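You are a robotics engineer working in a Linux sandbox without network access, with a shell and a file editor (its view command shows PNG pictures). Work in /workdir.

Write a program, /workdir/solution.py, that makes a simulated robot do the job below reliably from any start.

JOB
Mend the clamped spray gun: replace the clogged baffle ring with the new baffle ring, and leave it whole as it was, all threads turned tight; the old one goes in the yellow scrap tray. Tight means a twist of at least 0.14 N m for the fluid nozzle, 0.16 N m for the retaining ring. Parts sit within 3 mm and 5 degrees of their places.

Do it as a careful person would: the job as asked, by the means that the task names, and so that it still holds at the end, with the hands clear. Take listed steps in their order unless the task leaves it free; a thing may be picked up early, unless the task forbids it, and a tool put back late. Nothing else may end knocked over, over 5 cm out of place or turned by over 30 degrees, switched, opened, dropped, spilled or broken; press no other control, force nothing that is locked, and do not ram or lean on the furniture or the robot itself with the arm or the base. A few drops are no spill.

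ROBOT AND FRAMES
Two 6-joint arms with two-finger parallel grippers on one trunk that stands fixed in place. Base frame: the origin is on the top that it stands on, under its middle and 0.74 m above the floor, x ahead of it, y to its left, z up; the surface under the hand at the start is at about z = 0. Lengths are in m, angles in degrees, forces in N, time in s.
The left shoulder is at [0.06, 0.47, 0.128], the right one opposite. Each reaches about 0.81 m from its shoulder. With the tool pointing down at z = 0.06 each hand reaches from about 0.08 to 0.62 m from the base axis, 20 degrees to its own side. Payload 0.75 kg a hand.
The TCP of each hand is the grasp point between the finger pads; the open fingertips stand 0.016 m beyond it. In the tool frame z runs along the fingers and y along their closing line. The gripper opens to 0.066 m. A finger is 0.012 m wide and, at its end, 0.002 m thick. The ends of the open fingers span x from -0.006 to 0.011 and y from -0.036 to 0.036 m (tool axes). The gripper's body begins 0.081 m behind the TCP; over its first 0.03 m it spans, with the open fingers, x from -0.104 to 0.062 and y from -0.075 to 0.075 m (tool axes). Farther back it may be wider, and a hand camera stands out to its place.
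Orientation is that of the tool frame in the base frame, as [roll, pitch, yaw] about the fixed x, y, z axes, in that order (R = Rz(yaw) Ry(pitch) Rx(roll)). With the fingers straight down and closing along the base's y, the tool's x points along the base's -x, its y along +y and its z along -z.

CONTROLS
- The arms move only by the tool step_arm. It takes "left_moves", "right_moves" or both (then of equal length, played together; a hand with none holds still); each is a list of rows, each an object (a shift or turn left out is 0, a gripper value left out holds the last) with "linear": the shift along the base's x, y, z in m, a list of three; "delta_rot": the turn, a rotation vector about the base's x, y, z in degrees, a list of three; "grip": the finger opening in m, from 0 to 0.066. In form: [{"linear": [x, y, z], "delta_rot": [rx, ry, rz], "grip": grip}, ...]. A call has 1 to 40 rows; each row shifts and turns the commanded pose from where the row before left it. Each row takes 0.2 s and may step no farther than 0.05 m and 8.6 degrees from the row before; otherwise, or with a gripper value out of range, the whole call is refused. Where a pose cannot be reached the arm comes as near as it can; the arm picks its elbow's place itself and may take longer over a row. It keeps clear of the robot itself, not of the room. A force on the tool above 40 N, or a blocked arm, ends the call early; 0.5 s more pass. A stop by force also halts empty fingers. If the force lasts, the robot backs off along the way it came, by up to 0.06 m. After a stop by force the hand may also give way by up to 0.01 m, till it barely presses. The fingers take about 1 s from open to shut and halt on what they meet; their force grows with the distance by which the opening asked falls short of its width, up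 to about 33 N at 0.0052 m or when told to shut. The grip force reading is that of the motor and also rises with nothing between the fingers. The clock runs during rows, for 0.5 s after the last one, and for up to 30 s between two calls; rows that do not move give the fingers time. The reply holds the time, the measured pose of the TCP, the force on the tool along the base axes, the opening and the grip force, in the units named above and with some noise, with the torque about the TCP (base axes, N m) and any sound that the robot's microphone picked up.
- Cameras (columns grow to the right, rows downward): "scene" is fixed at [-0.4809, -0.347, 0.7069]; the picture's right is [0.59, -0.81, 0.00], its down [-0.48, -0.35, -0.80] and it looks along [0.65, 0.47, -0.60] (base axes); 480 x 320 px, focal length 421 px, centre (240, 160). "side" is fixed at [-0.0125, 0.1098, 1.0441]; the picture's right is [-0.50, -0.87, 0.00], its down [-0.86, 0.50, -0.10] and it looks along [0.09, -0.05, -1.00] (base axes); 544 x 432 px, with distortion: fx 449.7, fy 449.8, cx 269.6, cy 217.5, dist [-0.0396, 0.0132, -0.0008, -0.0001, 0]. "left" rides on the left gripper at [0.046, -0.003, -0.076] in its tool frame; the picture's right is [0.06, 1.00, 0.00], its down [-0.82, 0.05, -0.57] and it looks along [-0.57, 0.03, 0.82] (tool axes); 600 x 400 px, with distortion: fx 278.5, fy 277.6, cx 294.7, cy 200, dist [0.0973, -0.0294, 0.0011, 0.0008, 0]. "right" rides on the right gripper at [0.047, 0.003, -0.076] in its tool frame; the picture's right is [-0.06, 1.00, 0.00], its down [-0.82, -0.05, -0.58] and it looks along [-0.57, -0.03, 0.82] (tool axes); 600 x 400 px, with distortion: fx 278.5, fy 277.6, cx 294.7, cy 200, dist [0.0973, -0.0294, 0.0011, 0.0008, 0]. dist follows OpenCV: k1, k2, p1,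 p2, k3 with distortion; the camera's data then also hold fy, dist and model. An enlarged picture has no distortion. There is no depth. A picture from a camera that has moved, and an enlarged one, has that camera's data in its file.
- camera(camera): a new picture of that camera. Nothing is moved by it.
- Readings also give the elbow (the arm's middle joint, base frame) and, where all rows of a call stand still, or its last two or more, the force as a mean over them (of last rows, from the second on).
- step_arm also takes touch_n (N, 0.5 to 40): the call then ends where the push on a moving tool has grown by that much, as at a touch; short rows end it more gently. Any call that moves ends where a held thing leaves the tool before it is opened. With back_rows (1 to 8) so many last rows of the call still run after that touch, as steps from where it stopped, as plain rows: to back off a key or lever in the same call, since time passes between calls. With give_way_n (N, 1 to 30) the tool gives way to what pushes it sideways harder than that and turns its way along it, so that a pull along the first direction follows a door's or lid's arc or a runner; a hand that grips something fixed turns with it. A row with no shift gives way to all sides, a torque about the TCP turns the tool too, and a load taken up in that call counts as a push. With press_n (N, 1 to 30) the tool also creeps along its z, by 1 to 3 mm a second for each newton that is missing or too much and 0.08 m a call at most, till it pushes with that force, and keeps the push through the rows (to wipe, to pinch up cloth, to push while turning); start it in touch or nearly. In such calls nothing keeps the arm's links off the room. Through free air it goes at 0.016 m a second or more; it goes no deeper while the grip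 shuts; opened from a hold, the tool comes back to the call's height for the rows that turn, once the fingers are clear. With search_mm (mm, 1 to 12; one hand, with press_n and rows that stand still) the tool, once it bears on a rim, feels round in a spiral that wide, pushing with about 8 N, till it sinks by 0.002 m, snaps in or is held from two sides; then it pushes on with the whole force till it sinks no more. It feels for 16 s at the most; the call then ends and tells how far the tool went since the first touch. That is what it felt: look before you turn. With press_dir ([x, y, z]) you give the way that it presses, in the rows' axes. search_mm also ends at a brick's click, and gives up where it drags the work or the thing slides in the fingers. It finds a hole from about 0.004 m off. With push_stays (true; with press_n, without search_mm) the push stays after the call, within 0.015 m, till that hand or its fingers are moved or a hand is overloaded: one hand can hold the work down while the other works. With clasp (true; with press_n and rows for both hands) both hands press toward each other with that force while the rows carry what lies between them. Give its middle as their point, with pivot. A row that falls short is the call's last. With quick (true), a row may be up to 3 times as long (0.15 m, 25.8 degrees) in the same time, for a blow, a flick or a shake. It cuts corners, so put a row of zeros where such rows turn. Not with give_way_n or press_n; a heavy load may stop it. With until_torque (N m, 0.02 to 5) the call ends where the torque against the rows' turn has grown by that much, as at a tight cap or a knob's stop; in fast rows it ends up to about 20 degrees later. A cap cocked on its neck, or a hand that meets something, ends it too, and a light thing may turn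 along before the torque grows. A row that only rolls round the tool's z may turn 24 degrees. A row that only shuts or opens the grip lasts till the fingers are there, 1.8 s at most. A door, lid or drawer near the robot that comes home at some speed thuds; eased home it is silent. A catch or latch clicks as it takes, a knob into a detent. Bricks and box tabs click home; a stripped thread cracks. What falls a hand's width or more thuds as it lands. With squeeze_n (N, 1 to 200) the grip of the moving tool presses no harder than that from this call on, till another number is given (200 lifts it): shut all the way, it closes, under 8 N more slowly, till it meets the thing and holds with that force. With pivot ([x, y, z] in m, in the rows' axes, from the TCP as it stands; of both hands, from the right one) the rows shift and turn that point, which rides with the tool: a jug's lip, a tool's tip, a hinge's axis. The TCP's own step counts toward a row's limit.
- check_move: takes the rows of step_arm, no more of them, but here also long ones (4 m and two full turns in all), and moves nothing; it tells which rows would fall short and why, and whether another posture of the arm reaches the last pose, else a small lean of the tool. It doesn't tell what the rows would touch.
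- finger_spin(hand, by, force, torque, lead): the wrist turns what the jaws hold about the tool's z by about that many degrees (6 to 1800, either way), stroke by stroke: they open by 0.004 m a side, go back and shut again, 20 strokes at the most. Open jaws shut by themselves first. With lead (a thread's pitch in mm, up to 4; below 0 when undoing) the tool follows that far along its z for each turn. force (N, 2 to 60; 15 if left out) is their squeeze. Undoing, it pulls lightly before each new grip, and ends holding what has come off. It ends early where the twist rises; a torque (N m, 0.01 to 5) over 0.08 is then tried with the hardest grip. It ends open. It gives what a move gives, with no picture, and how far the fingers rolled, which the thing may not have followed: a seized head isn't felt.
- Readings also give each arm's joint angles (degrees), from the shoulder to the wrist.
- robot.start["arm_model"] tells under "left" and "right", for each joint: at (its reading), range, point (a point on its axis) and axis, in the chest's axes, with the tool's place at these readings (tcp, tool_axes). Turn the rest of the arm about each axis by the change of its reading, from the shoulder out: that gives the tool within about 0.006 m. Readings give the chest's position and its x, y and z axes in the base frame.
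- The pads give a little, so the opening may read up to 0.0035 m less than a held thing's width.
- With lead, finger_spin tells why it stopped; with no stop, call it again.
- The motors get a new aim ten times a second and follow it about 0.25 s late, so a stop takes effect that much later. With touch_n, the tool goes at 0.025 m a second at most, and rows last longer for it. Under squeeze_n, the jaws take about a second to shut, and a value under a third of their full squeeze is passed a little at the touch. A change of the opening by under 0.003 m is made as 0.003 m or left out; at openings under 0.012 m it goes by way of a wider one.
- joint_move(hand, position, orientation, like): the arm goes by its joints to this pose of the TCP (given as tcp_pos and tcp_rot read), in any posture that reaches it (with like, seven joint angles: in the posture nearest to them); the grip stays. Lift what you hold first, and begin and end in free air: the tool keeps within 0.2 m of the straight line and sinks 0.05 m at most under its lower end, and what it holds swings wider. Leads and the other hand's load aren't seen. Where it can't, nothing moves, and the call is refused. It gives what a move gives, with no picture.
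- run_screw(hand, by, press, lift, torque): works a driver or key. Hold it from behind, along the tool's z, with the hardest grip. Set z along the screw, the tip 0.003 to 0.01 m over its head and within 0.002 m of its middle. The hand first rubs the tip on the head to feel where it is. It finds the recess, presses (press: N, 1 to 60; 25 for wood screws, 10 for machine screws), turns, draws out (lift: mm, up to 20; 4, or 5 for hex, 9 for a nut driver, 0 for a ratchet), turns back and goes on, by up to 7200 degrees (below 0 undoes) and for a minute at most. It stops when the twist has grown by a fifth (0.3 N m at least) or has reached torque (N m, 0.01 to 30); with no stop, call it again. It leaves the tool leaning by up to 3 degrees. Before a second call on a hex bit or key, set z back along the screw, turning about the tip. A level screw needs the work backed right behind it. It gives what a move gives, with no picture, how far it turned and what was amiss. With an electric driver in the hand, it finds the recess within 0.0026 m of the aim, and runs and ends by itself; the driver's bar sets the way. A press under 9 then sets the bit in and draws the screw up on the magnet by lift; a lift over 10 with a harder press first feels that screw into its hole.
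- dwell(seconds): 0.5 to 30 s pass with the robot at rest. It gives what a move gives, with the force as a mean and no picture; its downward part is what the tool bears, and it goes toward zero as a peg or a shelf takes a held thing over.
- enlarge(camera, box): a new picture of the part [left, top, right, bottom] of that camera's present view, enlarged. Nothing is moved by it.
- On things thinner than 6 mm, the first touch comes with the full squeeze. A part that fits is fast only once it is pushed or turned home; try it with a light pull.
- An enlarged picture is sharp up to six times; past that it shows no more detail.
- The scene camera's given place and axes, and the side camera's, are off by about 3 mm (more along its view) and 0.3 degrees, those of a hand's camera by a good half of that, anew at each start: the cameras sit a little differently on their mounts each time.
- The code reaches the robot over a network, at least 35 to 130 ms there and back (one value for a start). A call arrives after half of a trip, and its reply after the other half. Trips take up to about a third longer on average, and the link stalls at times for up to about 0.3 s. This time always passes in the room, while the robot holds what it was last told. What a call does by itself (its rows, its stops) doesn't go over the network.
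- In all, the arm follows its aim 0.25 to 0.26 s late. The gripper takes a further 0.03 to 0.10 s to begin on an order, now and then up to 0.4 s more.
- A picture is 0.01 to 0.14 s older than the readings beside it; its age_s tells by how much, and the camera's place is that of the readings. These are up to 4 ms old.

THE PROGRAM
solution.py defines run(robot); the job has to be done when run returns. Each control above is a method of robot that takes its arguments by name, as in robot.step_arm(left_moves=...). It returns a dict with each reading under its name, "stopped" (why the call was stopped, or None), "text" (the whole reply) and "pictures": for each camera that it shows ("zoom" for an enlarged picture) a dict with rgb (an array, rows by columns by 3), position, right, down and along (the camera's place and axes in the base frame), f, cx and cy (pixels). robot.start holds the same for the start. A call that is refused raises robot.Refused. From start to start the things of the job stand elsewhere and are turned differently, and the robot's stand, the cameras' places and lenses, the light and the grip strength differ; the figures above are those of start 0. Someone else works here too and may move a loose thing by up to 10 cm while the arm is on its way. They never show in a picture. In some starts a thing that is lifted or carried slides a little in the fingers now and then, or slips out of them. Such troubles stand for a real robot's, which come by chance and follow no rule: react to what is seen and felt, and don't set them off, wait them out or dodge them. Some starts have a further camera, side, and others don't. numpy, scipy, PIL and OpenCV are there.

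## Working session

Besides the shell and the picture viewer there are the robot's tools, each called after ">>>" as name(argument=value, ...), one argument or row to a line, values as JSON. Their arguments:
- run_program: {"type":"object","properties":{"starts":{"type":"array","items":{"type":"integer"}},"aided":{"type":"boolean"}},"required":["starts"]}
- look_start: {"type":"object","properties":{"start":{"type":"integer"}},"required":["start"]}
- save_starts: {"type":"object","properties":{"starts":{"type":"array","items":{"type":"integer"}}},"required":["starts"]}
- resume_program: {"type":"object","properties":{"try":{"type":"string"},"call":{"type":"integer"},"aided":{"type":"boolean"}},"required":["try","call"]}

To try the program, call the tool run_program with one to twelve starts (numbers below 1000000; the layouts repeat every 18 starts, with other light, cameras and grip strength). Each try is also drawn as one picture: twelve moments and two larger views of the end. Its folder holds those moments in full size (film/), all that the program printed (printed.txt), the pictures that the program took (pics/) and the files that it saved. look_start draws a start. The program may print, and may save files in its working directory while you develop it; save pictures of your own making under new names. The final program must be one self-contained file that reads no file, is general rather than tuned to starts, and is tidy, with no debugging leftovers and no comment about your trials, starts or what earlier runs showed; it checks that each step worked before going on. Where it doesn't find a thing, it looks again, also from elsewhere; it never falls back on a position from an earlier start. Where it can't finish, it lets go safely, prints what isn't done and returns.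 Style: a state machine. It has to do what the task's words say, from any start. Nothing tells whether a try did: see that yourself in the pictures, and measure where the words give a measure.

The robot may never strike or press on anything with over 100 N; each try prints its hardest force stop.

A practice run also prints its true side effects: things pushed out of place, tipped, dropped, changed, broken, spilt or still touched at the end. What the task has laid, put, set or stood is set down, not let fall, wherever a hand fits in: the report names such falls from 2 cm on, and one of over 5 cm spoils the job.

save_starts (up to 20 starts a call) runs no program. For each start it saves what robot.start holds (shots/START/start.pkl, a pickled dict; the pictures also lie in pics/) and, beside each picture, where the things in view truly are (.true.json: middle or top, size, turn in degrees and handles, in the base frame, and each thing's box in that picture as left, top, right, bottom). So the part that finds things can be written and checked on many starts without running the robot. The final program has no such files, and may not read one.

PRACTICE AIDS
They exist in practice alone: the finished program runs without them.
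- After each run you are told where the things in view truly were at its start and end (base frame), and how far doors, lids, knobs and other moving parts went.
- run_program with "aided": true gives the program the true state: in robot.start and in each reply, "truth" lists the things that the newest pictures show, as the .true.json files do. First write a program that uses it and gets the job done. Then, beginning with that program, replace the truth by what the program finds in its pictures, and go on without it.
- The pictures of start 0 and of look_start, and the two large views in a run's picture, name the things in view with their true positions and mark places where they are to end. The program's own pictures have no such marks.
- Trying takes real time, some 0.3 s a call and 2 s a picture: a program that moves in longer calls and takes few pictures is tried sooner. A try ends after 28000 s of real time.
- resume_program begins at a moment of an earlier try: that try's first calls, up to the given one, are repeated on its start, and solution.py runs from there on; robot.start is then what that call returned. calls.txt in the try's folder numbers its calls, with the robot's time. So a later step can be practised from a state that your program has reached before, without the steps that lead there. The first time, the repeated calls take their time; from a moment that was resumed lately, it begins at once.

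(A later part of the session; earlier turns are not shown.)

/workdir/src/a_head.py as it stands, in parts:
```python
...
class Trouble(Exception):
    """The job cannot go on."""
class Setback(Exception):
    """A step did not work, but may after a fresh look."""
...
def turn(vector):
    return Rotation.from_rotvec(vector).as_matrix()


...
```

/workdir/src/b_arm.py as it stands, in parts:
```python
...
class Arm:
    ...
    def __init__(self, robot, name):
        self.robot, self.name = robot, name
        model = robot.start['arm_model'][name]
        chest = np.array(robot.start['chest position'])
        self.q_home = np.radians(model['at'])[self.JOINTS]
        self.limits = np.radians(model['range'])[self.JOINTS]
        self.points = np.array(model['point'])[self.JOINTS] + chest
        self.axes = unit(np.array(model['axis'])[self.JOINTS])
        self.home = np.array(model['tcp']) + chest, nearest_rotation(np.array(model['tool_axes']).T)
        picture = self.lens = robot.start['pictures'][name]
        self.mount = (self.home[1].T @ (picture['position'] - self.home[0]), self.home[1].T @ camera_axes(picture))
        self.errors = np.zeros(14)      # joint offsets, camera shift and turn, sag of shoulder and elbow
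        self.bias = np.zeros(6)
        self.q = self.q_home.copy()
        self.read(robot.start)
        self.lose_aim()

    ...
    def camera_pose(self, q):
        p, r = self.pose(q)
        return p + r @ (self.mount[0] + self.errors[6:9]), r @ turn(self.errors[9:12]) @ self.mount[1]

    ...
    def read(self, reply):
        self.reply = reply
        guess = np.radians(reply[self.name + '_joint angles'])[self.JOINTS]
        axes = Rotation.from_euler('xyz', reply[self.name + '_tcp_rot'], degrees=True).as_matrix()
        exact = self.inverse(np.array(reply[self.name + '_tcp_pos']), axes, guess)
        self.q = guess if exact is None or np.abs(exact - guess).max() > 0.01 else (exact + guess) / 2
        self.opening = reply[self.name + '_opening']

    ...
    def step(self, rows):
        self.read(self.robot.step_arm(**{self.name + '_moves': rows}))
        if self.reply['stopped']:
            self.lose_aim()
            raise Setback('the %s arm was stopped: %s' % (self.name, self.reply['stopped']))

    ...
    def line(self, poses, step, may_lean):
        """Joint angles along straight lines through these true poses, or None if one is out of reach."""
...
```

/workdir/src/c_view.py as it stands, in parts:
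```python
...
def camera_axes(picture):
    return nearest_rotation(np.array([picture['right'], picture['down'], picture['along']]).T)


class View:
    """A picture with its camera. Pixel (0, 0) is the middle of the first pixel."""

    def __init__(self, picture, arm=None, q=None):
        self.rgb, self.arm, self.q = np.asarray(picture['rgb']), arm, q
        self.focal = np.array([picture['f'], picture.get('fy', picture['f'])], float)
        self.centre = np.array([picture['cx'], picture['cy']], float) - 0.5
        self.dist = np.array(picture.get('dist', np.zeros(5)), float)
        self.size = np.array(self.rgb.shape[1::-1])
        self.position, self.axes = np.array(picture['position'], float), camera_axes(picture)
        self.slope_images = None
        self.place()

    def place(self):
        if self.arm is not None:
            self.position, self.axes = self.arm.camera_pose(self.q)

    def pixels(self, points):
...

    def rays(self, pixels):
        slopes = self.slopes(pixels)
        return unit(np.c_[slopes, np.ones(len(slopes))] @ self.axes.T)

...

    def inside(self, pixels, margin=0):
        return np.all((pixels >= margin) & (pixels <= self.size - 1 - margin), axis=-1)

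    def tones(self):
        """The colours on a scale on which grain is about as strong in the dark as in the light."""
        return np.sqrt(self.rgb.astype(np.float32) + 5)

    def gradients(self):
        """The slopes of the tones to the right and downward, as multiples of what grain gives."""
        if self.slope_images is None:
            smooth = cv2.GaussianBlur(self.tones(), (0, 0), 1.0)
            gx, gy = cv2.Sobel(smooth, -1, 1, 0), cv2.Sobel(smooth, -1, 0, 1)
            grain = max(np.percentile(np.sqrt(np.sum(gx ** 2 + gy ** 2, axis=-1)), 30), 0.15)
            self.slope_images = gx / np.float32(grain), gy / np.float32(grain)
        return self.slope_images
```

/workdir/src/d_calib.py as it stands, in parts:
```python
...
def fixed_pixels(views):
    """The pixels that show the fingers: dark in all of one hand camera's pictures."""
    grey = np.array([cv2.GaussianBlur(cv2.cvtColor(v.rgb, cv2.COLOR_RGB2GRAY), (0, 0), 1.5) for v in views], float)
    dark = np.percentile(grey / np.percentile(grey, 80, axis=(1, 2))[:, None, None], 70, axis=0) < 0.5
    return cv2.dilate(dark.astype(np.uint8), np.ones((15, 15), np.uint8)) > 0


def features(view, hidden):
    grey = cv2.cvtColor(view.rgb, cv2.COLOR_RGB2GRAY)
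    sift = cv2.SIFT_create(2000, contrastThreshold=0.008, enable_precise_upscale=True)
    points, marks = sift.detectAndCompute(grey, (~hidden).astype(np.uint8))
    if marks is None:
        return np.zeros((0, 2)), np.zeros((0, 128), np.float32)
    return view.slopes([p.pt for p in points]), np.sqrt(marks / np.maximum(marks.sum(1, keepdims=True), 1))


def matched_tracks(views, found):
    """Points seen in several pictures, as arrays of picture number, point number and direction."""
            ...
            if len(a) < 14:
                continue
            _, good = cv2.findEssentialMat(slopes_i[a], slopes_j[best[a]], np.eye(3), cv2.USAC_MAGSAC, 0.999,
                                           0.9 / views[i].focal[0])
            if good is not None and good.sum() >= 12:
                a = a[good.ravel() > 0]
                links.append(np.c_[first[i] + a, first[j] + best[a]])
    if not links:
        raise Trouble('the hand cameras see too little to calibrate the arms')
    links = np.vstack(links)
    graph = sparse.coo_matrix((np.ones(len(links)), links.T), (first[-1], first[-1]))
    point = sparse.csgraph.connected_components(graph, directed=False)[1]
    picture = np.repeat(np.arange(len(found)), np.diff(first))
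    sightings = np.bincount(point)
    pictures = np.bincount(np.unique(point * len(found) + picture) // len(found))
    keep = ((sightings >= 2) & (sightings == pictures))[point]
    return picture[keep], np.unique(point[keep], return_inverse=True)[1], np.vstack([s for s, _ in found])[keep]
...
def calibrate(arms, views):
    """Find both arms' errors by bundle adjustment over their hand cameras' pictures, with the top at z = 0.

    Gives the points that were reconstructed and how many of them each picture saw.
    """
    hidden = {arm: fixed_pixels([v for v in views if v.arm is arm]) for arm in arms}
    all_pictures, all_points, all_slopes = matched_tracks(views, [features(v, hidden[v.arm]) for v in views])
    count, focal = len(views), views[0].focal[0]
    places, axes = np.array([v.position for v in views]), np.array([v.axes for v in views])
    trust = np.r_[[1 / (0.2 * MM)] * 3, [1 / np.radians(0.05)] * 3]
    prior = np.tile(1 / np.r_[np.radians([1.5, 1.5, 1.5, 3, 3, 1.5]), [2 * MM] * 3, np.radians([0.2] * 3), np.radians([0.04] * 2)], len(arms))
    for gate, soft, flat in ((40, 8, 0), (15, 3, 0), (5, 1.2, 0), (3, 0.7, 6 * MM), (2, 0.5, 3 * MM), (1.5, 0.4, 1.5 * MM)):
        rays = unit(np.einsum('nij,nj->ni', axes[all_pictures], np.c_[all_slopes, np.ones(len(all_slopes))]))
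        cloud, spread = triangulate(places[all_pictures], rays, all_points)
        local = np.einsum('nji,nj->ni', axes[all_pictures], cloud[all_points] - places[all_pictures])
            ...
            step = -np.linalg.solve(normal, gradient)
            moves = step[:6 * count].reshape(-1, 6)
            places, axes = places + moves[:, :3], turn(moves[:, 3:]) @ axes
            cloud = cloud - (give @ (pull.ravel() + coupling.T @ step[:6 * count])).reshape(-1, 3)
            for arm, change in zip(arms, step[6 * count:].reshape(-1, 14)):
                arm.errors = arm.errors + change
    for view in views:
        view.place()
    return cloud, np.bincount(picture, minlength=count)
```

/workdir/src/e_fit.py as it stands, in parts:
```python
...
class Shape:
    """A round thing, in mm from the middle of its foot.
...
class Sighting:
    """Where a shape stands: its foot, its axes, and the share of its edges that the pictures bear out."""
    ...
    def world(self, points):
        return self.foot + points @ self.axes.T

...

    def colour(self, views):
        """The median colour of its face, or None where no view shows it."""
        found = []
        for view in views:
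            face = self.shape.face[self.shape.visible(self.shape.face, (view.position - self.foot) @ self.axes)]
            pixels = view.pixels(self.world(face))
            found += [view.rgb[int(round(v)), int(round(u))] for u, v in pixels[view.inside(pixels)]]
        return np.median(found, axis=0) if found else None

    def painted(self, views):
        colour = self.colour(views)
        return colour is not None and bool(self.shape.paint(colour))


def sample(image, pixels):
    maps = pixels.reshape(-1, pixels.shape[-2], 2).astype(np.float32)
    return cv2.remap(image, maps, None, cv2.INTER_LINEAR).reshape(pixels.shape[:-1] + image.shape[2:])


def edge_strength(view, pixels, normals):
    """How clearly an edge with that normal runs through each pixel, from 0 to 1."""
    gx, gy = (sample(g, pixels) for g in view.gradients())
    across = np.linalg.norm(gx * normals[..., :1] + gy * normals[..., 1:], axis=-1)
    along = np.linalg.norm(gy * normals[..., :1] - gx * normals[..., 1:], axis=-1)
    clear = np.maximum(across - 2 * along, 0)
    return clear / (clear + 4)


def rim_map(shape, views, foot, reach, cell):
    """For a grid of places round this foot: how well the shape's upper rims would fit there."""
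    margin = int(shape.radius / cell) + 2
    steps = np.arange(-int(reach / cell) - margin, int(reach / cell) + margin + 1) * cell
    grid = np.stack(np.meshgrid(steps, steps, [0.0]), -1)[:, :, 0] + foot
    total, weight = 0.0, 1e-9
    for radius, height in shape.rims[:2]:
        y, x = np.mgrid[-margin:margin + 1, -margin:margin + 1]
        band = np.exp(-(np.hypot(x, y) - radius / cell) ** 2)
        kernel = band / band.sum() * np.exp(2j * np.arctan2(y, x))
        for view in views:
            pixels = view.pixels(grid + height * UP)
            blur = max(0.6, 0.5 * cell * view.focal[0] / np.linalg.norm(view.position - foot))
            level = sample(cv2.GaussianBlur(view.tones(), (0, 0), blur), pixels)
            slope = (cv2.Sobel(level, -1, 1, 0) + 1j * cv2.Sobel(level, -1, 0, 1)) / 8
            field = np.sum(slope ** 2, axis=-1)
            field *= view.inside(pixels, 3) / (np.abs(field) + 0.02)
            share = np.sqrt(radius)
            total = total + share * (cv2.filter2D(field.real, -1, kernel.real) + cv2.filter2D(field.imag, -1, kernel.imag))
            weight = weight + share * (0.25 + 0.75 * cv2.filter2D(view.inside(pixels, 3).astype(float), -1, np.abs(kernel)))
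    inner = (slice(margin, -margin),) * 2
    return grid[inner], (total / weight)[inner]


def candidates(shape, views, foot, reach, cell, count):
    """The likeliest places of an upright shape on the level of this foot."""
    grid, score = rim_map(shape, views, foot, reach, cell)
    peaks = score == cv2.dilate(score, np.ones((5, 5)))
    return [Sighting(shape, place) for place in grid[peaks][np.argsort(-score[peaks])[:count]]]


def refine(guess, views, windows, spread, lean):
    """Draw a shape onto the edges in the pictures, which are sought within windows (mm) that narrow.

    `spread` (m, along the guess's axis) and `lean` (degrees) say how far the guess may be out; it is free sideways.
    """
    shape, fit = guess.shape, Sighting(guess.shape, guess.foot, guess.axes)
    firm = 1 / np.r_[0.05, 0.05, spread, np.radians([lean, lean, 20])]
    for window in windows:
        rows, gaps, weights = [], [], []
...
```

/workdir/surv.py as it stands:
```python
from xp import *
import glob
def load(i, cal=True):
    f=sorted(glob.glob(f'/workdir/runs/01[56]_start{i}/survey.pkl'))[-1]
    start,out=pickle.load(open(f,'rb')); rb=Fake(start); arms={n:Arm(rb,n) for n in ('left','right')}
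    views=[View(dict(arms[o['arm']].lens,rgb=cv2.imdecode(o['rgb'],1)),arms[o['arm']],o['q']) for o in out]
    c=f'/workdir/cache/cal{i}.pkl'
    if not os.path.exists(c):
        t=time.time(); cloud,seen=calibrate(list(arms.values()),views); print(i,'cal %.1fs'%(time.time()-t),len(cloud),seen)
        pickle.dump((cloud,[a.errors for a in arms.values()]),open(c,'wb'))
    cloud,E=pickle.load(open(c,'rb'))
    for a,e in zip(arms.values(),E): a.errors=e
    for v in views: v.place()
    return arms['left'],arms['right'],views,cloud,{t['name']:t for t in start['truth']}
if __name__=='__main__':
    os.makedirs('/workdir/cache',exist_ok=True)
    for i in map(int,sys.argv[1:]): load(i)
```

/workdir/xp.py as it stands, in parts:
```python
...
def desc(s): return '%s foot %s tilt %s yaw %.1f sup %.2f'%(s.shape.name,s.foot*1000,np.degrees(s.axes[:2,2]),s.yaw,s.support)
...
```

View /workdir/view/a.png

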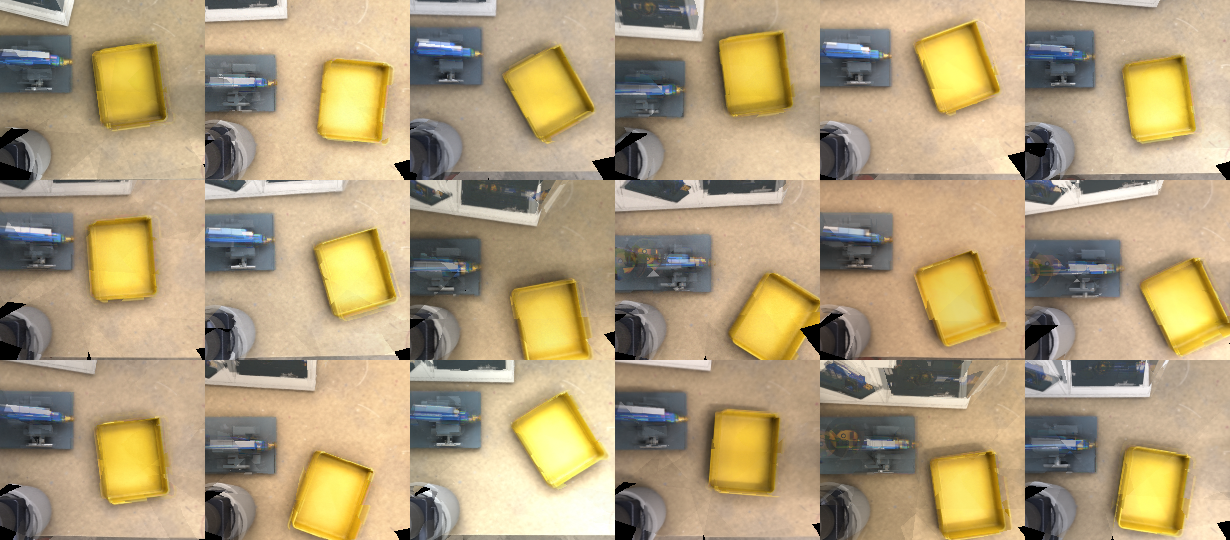

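```bash
cd /workdir; cat > t11.py <<'E'
from surv import *
for i in range(18):
    L,R,views,cloud,T=load(i); n=T['new baffle ring']; vs=[v for v in views if v.arm is L]
    foot=np.array(n['centre'])-0.005*UP
    cs=candidates(NEW_BAFFLE,vs,foot,0.025,0.001,2)
    s=max([refine(c,vs,(2,1.5,1,0.7,0.5),0.005,10) for c in cs],key=lambda s:s.support)
    print(i,n['centre'],n['tilt'],desc(s),(s.world(0.005*UP)-n['centre'])*1000)
E
python3 t11.py; grep -l "" runs/015_start0/*.txt; cat runs/015_start0/printed.txt
```

```text
0 [0.111, 0.226, 0.017] 0 new baffle ring foot [102.35 224.81  12.18] tilt [ 1.15 -1.29] yaw -0.0 sup 0.88 [-8.55 -1.3   0.18]
1 [0.067, 0.294, 0.017] 0 new baffle ring foot [ 70.45 293.48  12.26] tilt [ 1.05 -2.92] yaw -0.0 sup 0.81 [ 3.54 -0.77  0.25]
2 [0.108, 0.241, 0.017] 0 new baffle ring foot [115.33 237.45  12.72] tilt [ 0.42 -2.2 ] yaw -0.0 sup 0.78 [ 7.36 -3.74  0.72]
3 [0.15, 0.189, 0.017] 0 new baffle ring foot [145.38 191.33  12.47] tilt [-0.38 -0.68] yaw 0.0 sup 0.90 [-4.65  2.28  0.47]
4 [0.226, 0.227, 0.017] 0 new baffle ring foot [230.49 226.96  12.25] tilt [-2.77 -0.57] yaw -0.0 sup 0.81 [ 4.24 -0.09  0.24]
5 [0.09, 0.278, 0.017] 0 new baffle ring foot [ 87.86 279.14  12.29] tilt [ 2.57 -1.63] yaw -0.0 sup 0.81 [-1.92  1.    0.28]
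6 [0.066, 0.175, 0.017] 0 new baffle ring foot [ 65.01 170.72  12.6 ] tilt [1.73 0.17] yaw 0.0 sup 0.85 [-0.84 -4.26  0.6 ]
7 [0.065, 0.324, 0.017] 0 new baffle ring foot [ 54.34 323.42  12.57] tilt [ 0.86 -2.29] yaw 0.0 sup 0.81 [-10.59  -0.78   0.56]
8 [0.005, 0.24, 0.005] 0 new baffle ring foot [  1.41 241.77  -0.1 ] tilt [ 2.19 -0.12] yaw 0.0 sup 0.61 [-3.39  1.76 -0.1 ]
9 [0.054, 0.267, 0.017] 0 new baffle ring foot [ 55.53 265.85  12.34] tilt [ 2.29 -1.32] yaw 0.0 sup 0.84 [ 1.73 -1.26  0.33]
10 [0.159, 0.204, 0.017] 0 new baffle ring foot [160.1  201.43  11.62] tilt [-2.3  -1.55] yaw -0.0 sup 0.76 [ 0.9  -2.71 -0.38]
11 [0.064, 0.293, 0.012] 31 new baffle ring foot [ 58.19 292.89   7.11] tilt [-1.96 -7.24] yaw -0.1 sup 0.49 [-5.98 -0.74  0.07]
12 [0.084, 0.194, 0.017] 0 new baffle ring foot [ 87.19 191.76  13.04] tilt [-0.86  0.37] yaw -0.0 sup 0.72 [ 3.12 -2.21  1.04]
13 [0.017, 0.227, 0.014] 38 new baffle ring foot [ 16.11 225.24   9.78] tilt [ 1.35 -3.02] yaw -0.0 sup 0.44 [-0.77 -2.02  0.77]
14 [0.159, 0.184, 0.017] 0 new baffle ring foot [159.78 183.99  12.33] tilt [-1.65 -1.31] yaw 0.0 sup 0.82 [ 0.64 -0.12  0.32]
15 [0.08, 0.283, 0.014] 41 new baffle ring foot [ 77.36 283.91   9.51] tilt [-2.04 -7.4 ] yaw -0.4 sup 0.37 [-2.82  0.26  0.47]
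16 [0.123, 0.255, 0.017] 0 new baffle ring foot [122.78 256.21  11.85] tilt [ 1.43 -1.98] yaw -0.0 sup 0.84 [-0.09  1.04 -0.15]
17 [0.021, 0.295, 0.017] 0 new baffle ring foot [ 23.62 294.26  12.58] tilt [ 1.96 -0.44] yaw -0.0 sup 0.69 [ 2.79 -0.77  0.58]
runs/015_start0/calls.txt
runs/015_start0/notes.txt
```

```bash
cd /workdir; cat > t11.py <<'E'
from surv import *
for i in range(18):
    L,R,views,cloud,T=load(i); n=T['new baffle ring']; out=[]
    for a in (L,R):
        vs=[v for v in views if v.arm is a]
        foot=at(T['air cap']['centre'],0.124)
        cs=candidates(RETAINER,vs,foot,0.025,0.001,2)
        s=max([refine(c,vs,(2,1.5,1,0.7,0.5),0.005,3) for c in cs],key=lambda s:s.support)
        out+=[(s.foot-foot)*1000,round(s.support,2)]
    print(i,*out,'L',np.degrees(L.errors[:6]),'R',np.degrees(R.errors[:6]))
E
python3 t11.py
```

```text
0 [-7.75 -0.76 -0.04] 0.5 [-7.43 -0.58 -0.07] 0.5 L [-0.98  0.03  0.48  2.2   2.3  -0.17] R [ 0.87  0.22  0.41 -1.97  1.19  0.06]
1 [ 5.21 -0.97 -0.36] 0.47 [ 4.95 -0.89  0.01] 0.38 L [-1.08 -0.26  0.    2.12 -0.53 -2.78] R [-0.05 -0.77  0.24  0.77 -1.14 -2.38]
2 [ 7.14 -3.35 -0.01] 0.54 [ 6.71 -3.7   0.13] 0.43 L [-1.17 -0.51 -0.14  3.95 -1.98 -0.14] R [ 0.01 -0.72  0.82 -0.58 -2.63  0.77]
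3 [-6.15  2.32  0.38] 0.42 [-5.98  1.16 -0.06] 0.28 L [ 1.36  0.19  0.29 -3.34  0.56 -4.32] R [-0.25  0.48 -0.12  0.04  2.41 -0.76]
4 [4.02 0.26 0.32] 0.49 [ 4.08 -0.56  0.28] 0.5 L [ 0.43 -0.47  0.71 -0.6  -2.61 -2.6 ] R [ 0.16 -0.32  0.65 -0.98 -1.68 -1.97]
5 [-0.21  2.5  -0.15] 0.49 [-0.02  1.77  0.33] 0.53 L [-0.21 -0.19 -0.02 -1.22  1.05 -1.08] R [ 0.22 -0.32 -0.17  1.21 -1.11 -2.  ]
6 [-1.33 -4.39 -0.37] 0.53 [-1.25 -5.03 -0.4 ] 0.45 L [-1.45 -0.33  0.14  5.91 -0.15  0.68] R [ 0.2  -0.21  0.34 -1.82  0.37  1.66]
7 [-5.94  2.08 -0.67] 0.54 [-5.89  1.79 -0.05] 0.53 L [-0.98 -0.16  0.67  0.19  3.56 -2.21] R [ 0.07 -0.57  0.06  2.58 -0.45 -2.06]
8 [-2.75  1.35  0.1 ] 0.42 [-2.4   0.09  0.86] 0.34 L [ 1.    0.38 -0.15 -2.97  1.02 -2.12] R [ 0.51  0.25 -0.33 -1.18  0.07 -3.95]
9 [ 3.93 -1.18 -0.3 ] 0.46 [ 3.8  -1.42 -0.52] 0.43 L [-1.1  -0.28  0.33  2.18 -0.49 -2.09] R [ 1.12 -0.12  0.31 -2.56 -2.11 -2.89]
10 [-1.56 -3.77  0.17] 0.51 [-1.36 -3.48 -0.03] 0.51 L [-0.36 -0.63  0.07  3.19 -1.41  3.07] R [-0.56 -0.44 -0.23 -0.29  2.4  -1.61]
11 [-5.08  0.06 -0.24] 0.44 [-4.72  0.33 -0.77] 0.43 L [-0.45 -0.23 -0.04  0.94  1.95 -0.34] R [-0.3  -0.39  0.48  1.17  1.47 -4.73]
12 [ 0.88 -3.97  0.51] 0.36 [ 0.53 -5.5   1.97] 0.41 L [-0.02 -0.58  0.3   3.1  -2.22 -1.58] R [-0.93 -1.43  0.07  0.25  1.4   2.85]
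13 [ 1.11 -0.7  -0.24] 0.45 [ 0.74 -1.29  0.07] 0.39 L [-0.85 -0.26  0.11  1.83  0.56  1.37] R [ 0.13 -0.47  0.09  0.33 -0.22  1.11]
14 [ 0.54  0.05 -0.44] 0.47 [ 0.76  0.37 -0.41] 0.47 L [-0.39 -0.53 -0.3   1.58  0.2   1.46] R [-1.5  -1.15  0.43  4.1   0.35  2.32]
15 [-2.03 -0.1   0.3 ] 0.33 [-1.42 -0.52  0.24] 0.39 L [ 0.61  0.12 -0.01 -1.56  0.02  2.16] R [ 0.91 -0.4   0.97 -2.79 -0.24  1.8 ]
16 [1.11 0.67 0.28] 0.43 [1.09 0.22 0.08] 0.44 L [ 0.02  0.1   0.22 -0.75 -0.04  0.91] R [-0.53  0.34 -0.1   2.13 -0.41 -2.74]
17 [ 2.81 -2.42  0.39] 0.39 [ 2.81 -2.78  0.47] 0.33 L [-0.13  0.07  0.12  0.93 -1.38 -0.87] R [ 0.35  0.36  0.07 -1.53 -0.44  0.58]
```

```bash
cd /workdir; python3 - <<'E'
import re
p='src/c_view.py'; s=open(p).read()
s=s.replace('''class View:
    """A picture with its camera. Pixel (0, 0) is the middle of the first pixel."""

    def __init__(self, picture, arm=None, q=None):
        self.rgb, self.arm, self.q = np.asarray(picture['rgb']), arm, q
''','''def sample(image, pixels):
    maps = pixels.reshape(-1, pixels.shape[-2], 2).astype(np.float32)
    return cv2.remap(image, maps, None, cv2.INTER_LINEAR).reshape(pixels.shape[:-1] + image.shape[2:])


def seen_colours(views, points):
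    """The colour of each point as most of the views show it; NaN where none does."""
    layers = np.sort([view.colours(points) for view in views], axis=0)
    middle = np.maximum(np.sum(~np.isnan(layers), axis=0) - 1, 0) / 2
    return sum(np.take_along_axis(layers, k.astype(int)[None], 0)[0] for k in (np.floor(middle), np.ceil(middle))) / 2


class View:
    """A hand camera's picture, taken at the joint readings `q`. Pixel (0, 0) is the middle of the first pixel."""

    def __init__(self, picture, arm, q):
        self.rgb, self.arm, self.q = np.asarray(picture['rgb']), arm, q
''')
s=s.replace('''        self.position, self.axes = np.array(picture['position'], float), camera_axes(picture)
        self.slope_images = None
        self.place()

    def place(self):
        if self.arm is not None:
            self.position, self.axes = self.arm.camera_pose(self.q)
''','''        self.hidden = np.zeros(self.rgb.shape[:2], np.uint8)
        self.smoothed, self.slope_images = {}, None
        self.place()

    def place(self):
        self.position, self.axes = self.arm.camera_pose(self.q)
''')
s=s[:s.index('    def rays(self')]+'''    def inside(self, pixels, margin=0):
        return np.all((pixels >= margin) & (pixels <= self.size - 1 - margin), axis=-1)

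    def shows(self, pixels):
        return self.inside(pixels, 3) & (sample(self.hidden, pixels) == 0)

    def colours(self, points):
        """The colours at these points as multiples of the top's colour; NaN where they are not shown."""
        pixels = self.pixels(points)
        return np.where(self.shows(pixels)[..., None], (sample(self.rgb, pixels) + 2.0) / self.arm.top_colour, np.nan)

    def tones(self, blur):
        """The colours on a scale on which grain is about as strong in the dark as in the light."""
        blur = round(blur * 4) / 4
        if blur not in self.smoothed:
            self.smoothed[blur] = cv2.GaussianBlur(np.sqrt(self.rgb.astype(np.float32) + 5), (0, 0), blur)
        return self.smoothed[blur]

    def gradients(self):
        """The slopes of the tones to the right and downward, as multiples of what grain gives."""
        if self.slope_images is None:
            gx, gy = cv2.Sobel(self.tones(1.0), -1, 1, 0), cv2.Sobel(self.tones(1.0), -1, 0, 1)
            grain = max(np.percentile(np.sqrt(np.sum(gx ** 2 + gy ** 2, axis=-1)), 30), 0.15)
            self.slope_images = gx / np.float32(grain), gy / np.float32(grain)
        return self.slope_images
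'''
open(p,'w').write(s)

p='src/d_calib.py'; s=open(p).read()
s=s.replace('''    return cv2.dilate(dark.astype(np.uint8), np.ones((15, 15), np.uint8)) > 0


def features(view, hidden):''','''    return cv2.dilate(dark.astype(np.uint8), np.ones((15, 15), np.uint8))


def features(view):''')
s=s.replace("(~hidden).astype(np.uint8))","1 - view.hidden)")
s=s.replace('''    Gives the points that were reconstructed and how many of them each picture saw.
    """
    hidden = {arm: fixed_pixels([v for v in views if v.arm is arm]) for arm in arms}
    all_pictures, all_points, all_slopes = matched_tracks(views, [features(v, hidden[v.arm]) for v in views])''','''    Gives the points that were reconstructed.
    """
    all_pictures, all_points, all_slopes = matched_tracks(views, [features(view) for view in views])''')
s=s.replace("    return cloud, np.bincount(picture, minlength=count)","    return cloud")
s=s.replace("raise Trouble(","raise Setback(")
open(p,'w').write(s)

p='src/e_fit.py'; s=open(p).read()
a=s.index('    def colour(self, views):'); b=s.index('def edge_strength')
s=s[:a]+'''    def painted(self, views):
        """Whether its face has the right colour, as far as the views show it."""
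        colours = np.vstack([view.colours(self.world(self.shape.face)) for view in views])
        colours = colours[~np.isnan(colours[:, 0])]
        return len(colours) == 0 or np.mean(self.shape.paint(colours)) > 0.25


'''+s[b:]
a=s.index('def rim_map'); b=s.index('def refine')
s=s[:a]+'''def rim_map(guess, views, reach, cell):
    """For a grid of places round a guess, across its axis: how well the shape's upper rims would fit there."""
    margin = int(guess.shape.radius / cell) + 2
    steps = np.arange(-int(reach / cell) - margin, int(reach / cell) + margin + 1) * cell
    grid = guess.world(np.stack(np.meshgrid(steps, steps, [0.0]), -1)[:, :, 0])
    total, weight = 0.0, 1e-9
    for radius, height in guess.shape.rims[:2]:
        y, x = np.mgrid[-margin:margin + 1, -margin:margin + 1]
        band = np.exp(-(np.hypot(x, y) - radius / cell) ** 2)
        kernel = band / band.sum() * np.exp(2j * np.arctan2(y, x))
        field, shown = 0.0, 0.0
        for view in views:
            pixels = view.pixels(grid + height * guess.axes[:, 2])
            level = sample(view.tones(max(0.6, 0.5 * cell * view.focal[0] / np.linalg.norm(view.position - guess.foot))), pixels)
            slope = np.sum(((cv2.Sobel(level, -1, 1, 0) + 1j * cv2.Sobel(level, -1, 0, 1)) / 8) ** 2, axis=-1)
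            clear = view.shows(pixels)
            field, shown = field + clear * slope / (np.abs(slope) + 0.02), shown + clear
        share = np.sqrt(radius)
        total = total + share * (cv2.filter2D(field.real, -1, kernel.real) + cv2.filter2D(field.imag, -1, kernel.imag))
        weight = weight + share * (0.25 * len(views) + 0.75 * cv2.filter2D(shown, -1, np.abs(kernel)))
    inner = (slice(margin, -margin),) * 2
    return grid[inner], (total / weight)[inner]


def peaks(score, count):
    """The indices of a map's highest summits."""
    summits = np.argwhere(score == cv2.dilate(score, np.ones((5, 5))))
    return tuple(summits[np.argsort(-score[tuple(summits.T)])[:count]].T)


def candidates(guesses, views, reach, cell, count):
    """The likeliest places of a shape within reach of one of the guesses."""
    found = []
    for guess in guesses:
        grid, score = rim_map(guess, views, reach, cell)
        best = peaks(score, count)
        found += [Sighting(guess.shape, foot, guess.axes, value) for foot, value in zip(grid[best], score[best])]
    return sorted(found, key=lambda s: -s.support)[:count]


'''+s[b:]
open(p,'w').write(s)

p='src/b_arm.py'; s=open(p).read()
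s=s.replace('''        self.bias = np.zeros(6)
''','''        self.bias = np.zeros(6)
        self.top_colour = np.ones(3)
''')
open(p,'w').write(s)

p='surv.py'; s=open(p).read()
s=s.replace("    c=f'/workdir/cache","    for a in arms.values():\n        vs=[v for v in views if v.arm is a]; a.fingers=fixed_pixels(vs)\n        for v in vs: v.hidden=a.fingers\n    c=f'/workdir/cache").replace("cloud,seen=calibrate","cloud=calibrate").replace(",len(cloud),seen)",",len(cloud))")
open(p,'w').write(s)
E
cat > t12.py <<'E'
from surv import *
ims=[]
for i in (0,5,7,9,16,17):
    L,R,views,cloud,T=load(i); vs=[v for v in views if v.arm is L]
    b=at(T['gun parts board']['centre'],0.012); A=turn(UP*np.radians(T['gun parts board']['yaw']+90))
    c=candidates([Sighting(SOCKET,b+A@[0.035,0.04,0])],vs,0.02,0.001,1)[0]
    s=refine(c,vs,(2,1.5,1,0.7,0.5),0.001,1)
    st=np.arange(0.06,-0.14,-0.0004)
    G=s.foot*[1,1,0]+np.stack(np.meshgrid(st,st+0.1-0.02,[0.012],indexing='ij'),-1)[:,:,0]@A.T-A@[0,0.08,0]
    m=np.nan_to_num(seen_colours(vs,G)).astype(np.uint8).copy(); ims.append(m)
    for k in range(0,500,25): cv2.line(m,(k,0),(k,8 if k%125 else 20),(255,0,0)); cv2.line(m,(0,k),(8 if k%125 else 20,k),(255,0,0))
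    print(i,(s.foot-b)@A*1000,s.support)
cv2.imwrite('view/a.png',np.vstack([np.hstack(ims[k:k+3]) for k in range(0,6,3)])[...,::-1])
E
python3 t12.py
```

```text
0 [27.41 51.96  0.01] 0.0893169877408056
5 [34.76 60.46 -0.05] 0.07930785868781542
7 [49.01 51.94  0.02] 0.06444759206798867
9 [38.38 27.29 -0.04] 0.07203389830508475
16 [37.93 56.96 -0.28] 0.2674772036474164
17 [45.65 61.64 -0.07] 0.08203125
```

View /workdir/view/a.png

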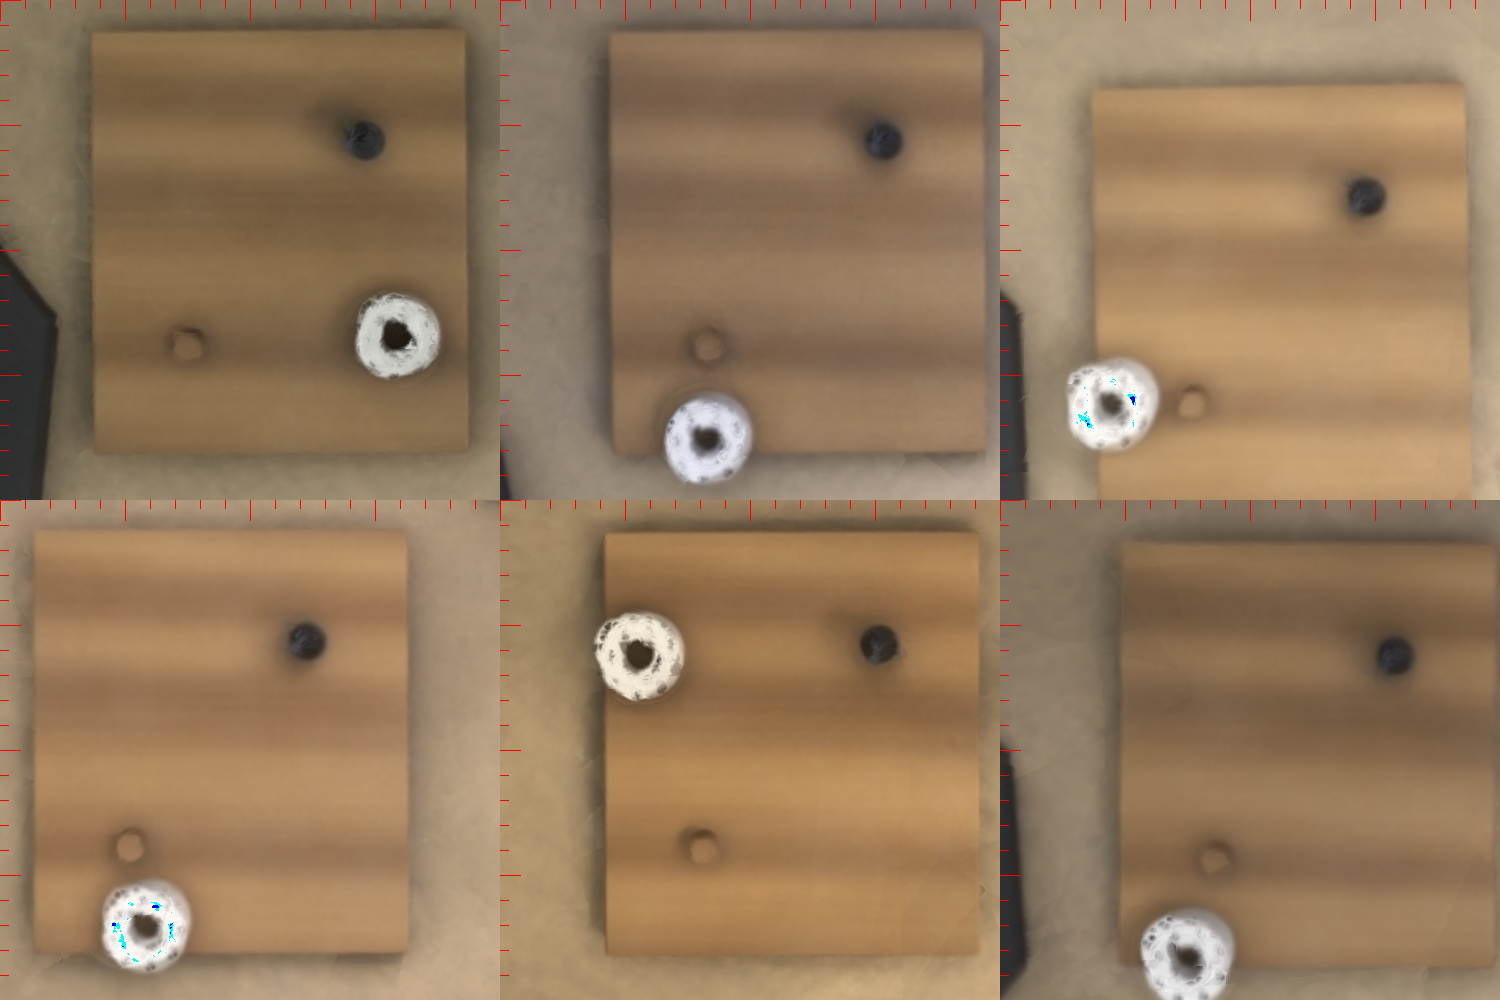

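```bash
cd /workdir; cat > t12.py <<'E'
from surv import *
for i in (0,5,7,9,16,17):
    L,R,views,cloud,T=load(i); vs=[v for v in views if v.arm is L]
    b=at(T['gun parts board']['centre'],0.012); A=turn(UP*np.radians(T['gun parts board']['yaw']+90))
    c=candidates([Sighting(SOCKET,b+A@[0.04,-0.035,0])],vs,0.02,0.001,1)[0]
    s=refine(c,vs,(2,1.5,1,0.7,0.5),0.001,1)
    best=[]
    for r in (4.5,5,5.5,6,6.5,7):
        for h in (0.5,2,4,6,8,10,12,14,16,18):
            P=Shape('peg',[(r,h)],[(0,r,0,h)],(3,h),None)
            c=candidates([Sighting(P,s.foot+A@[-0.08,0.07,0])],vs,0.004,0.0005,1)[0]; best.append((round(c.support,3),r,h,(c.foot-s.foot)@A*1000))
    print(i,(s.foot-b)@A*1000,s.support,sorted(best,key=lambda b:-b[0])[:4])
E
python3 t12.py
```

```text
0 [ 31.13 -34.25  -0.18] 0.6668711656441718 [(np.float64(0.49), 5.5, 6, array([-81.1 ,  69.11,   0.  ])), (np.float64(0.478), 5, 6, array([-81.1 ,  69.11,   0.  ])), (np.float64(0.447), 5, 8, array([-80.65,  68.56,   0.  ])), (np.float64(0.431), 5.5, 4, array([-81.49,  70.16,   0.  ]))]
5 [ 38.29 -32.82   0.2 ] 0.6011097410604193 [(np.float64(0.578), 5, 6, array([-80.81,  68.84,   0.  ])), (np.float64(0.558), 5.5, 6, array([-80.81,  68.84,   0.  ])), (np.float64(0.53), 5, 8, array([-80.23,  68.44,   0.  ])), (np.float64(0.525), 5, 4, array([-81.39,  69.25,   0.  ]))]
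7 [ 30.65 -34.67   0.1 ] 0.6298611111111111 [(np.float64(0.585), 5, 6, array([-81.45,  68.45,   0.  ])), (np.float64(0.559), 5.5, 6, array([-81.45,  68.45,   0.  ])), (np.float64(0.544), 5, 8, array([-80.41,  67.48,   0.  ])), (np.float64(0.539), 4.5, 6, array([-81.45,  68.45,   0.  ]))]
9 [ 41.96 -35.64  -0.15] 0.57625 [(np.float64(0.612), 5, 6, array([-80.5 ,  70.02,   0.  ])), (np.float64(0.585), 5.5, 6, array([-80.5 ,  70.02,   0.  ])), (np.float64(0.575), 5, 8, array([-80.02,  69.5 ,   0.  ])), (np.float64(0.562), 5, 4, array([-80.98,  70.53,   0.  ]))]
16 [ 40.49 -34.6   -0.14] 0.6927949326999209 [(np.float64(0.589), 5, 6, array([-80.42,  69.43,   0.  ])), (np.float64(0.563), 5.5, 6, array([-80.42,  69.43,   0.  ])), (np.float64(0.524), 5, 8, array([-79.84,  69.01,   0.  ])), (np.float64(0.501), 5.5, 8, array([-79.84,  69.01,   0.  ]))]
17 [ 43.42 -36.42  -0.44] 0.5485507246376812 [(np.float64(0.507), 5, 6, array([-80.53,  70.46,   0.  ])), (np.float64(0.485), 5, 8, array([-80.,  70.,   0.])), (np.float64(0.465), 4.5, 6, array([-80.53,  70.46,   0.  ])), (np.float64(0.465), 5.5, 6, array([-80.53,  70.46,   0.  ]))]
```

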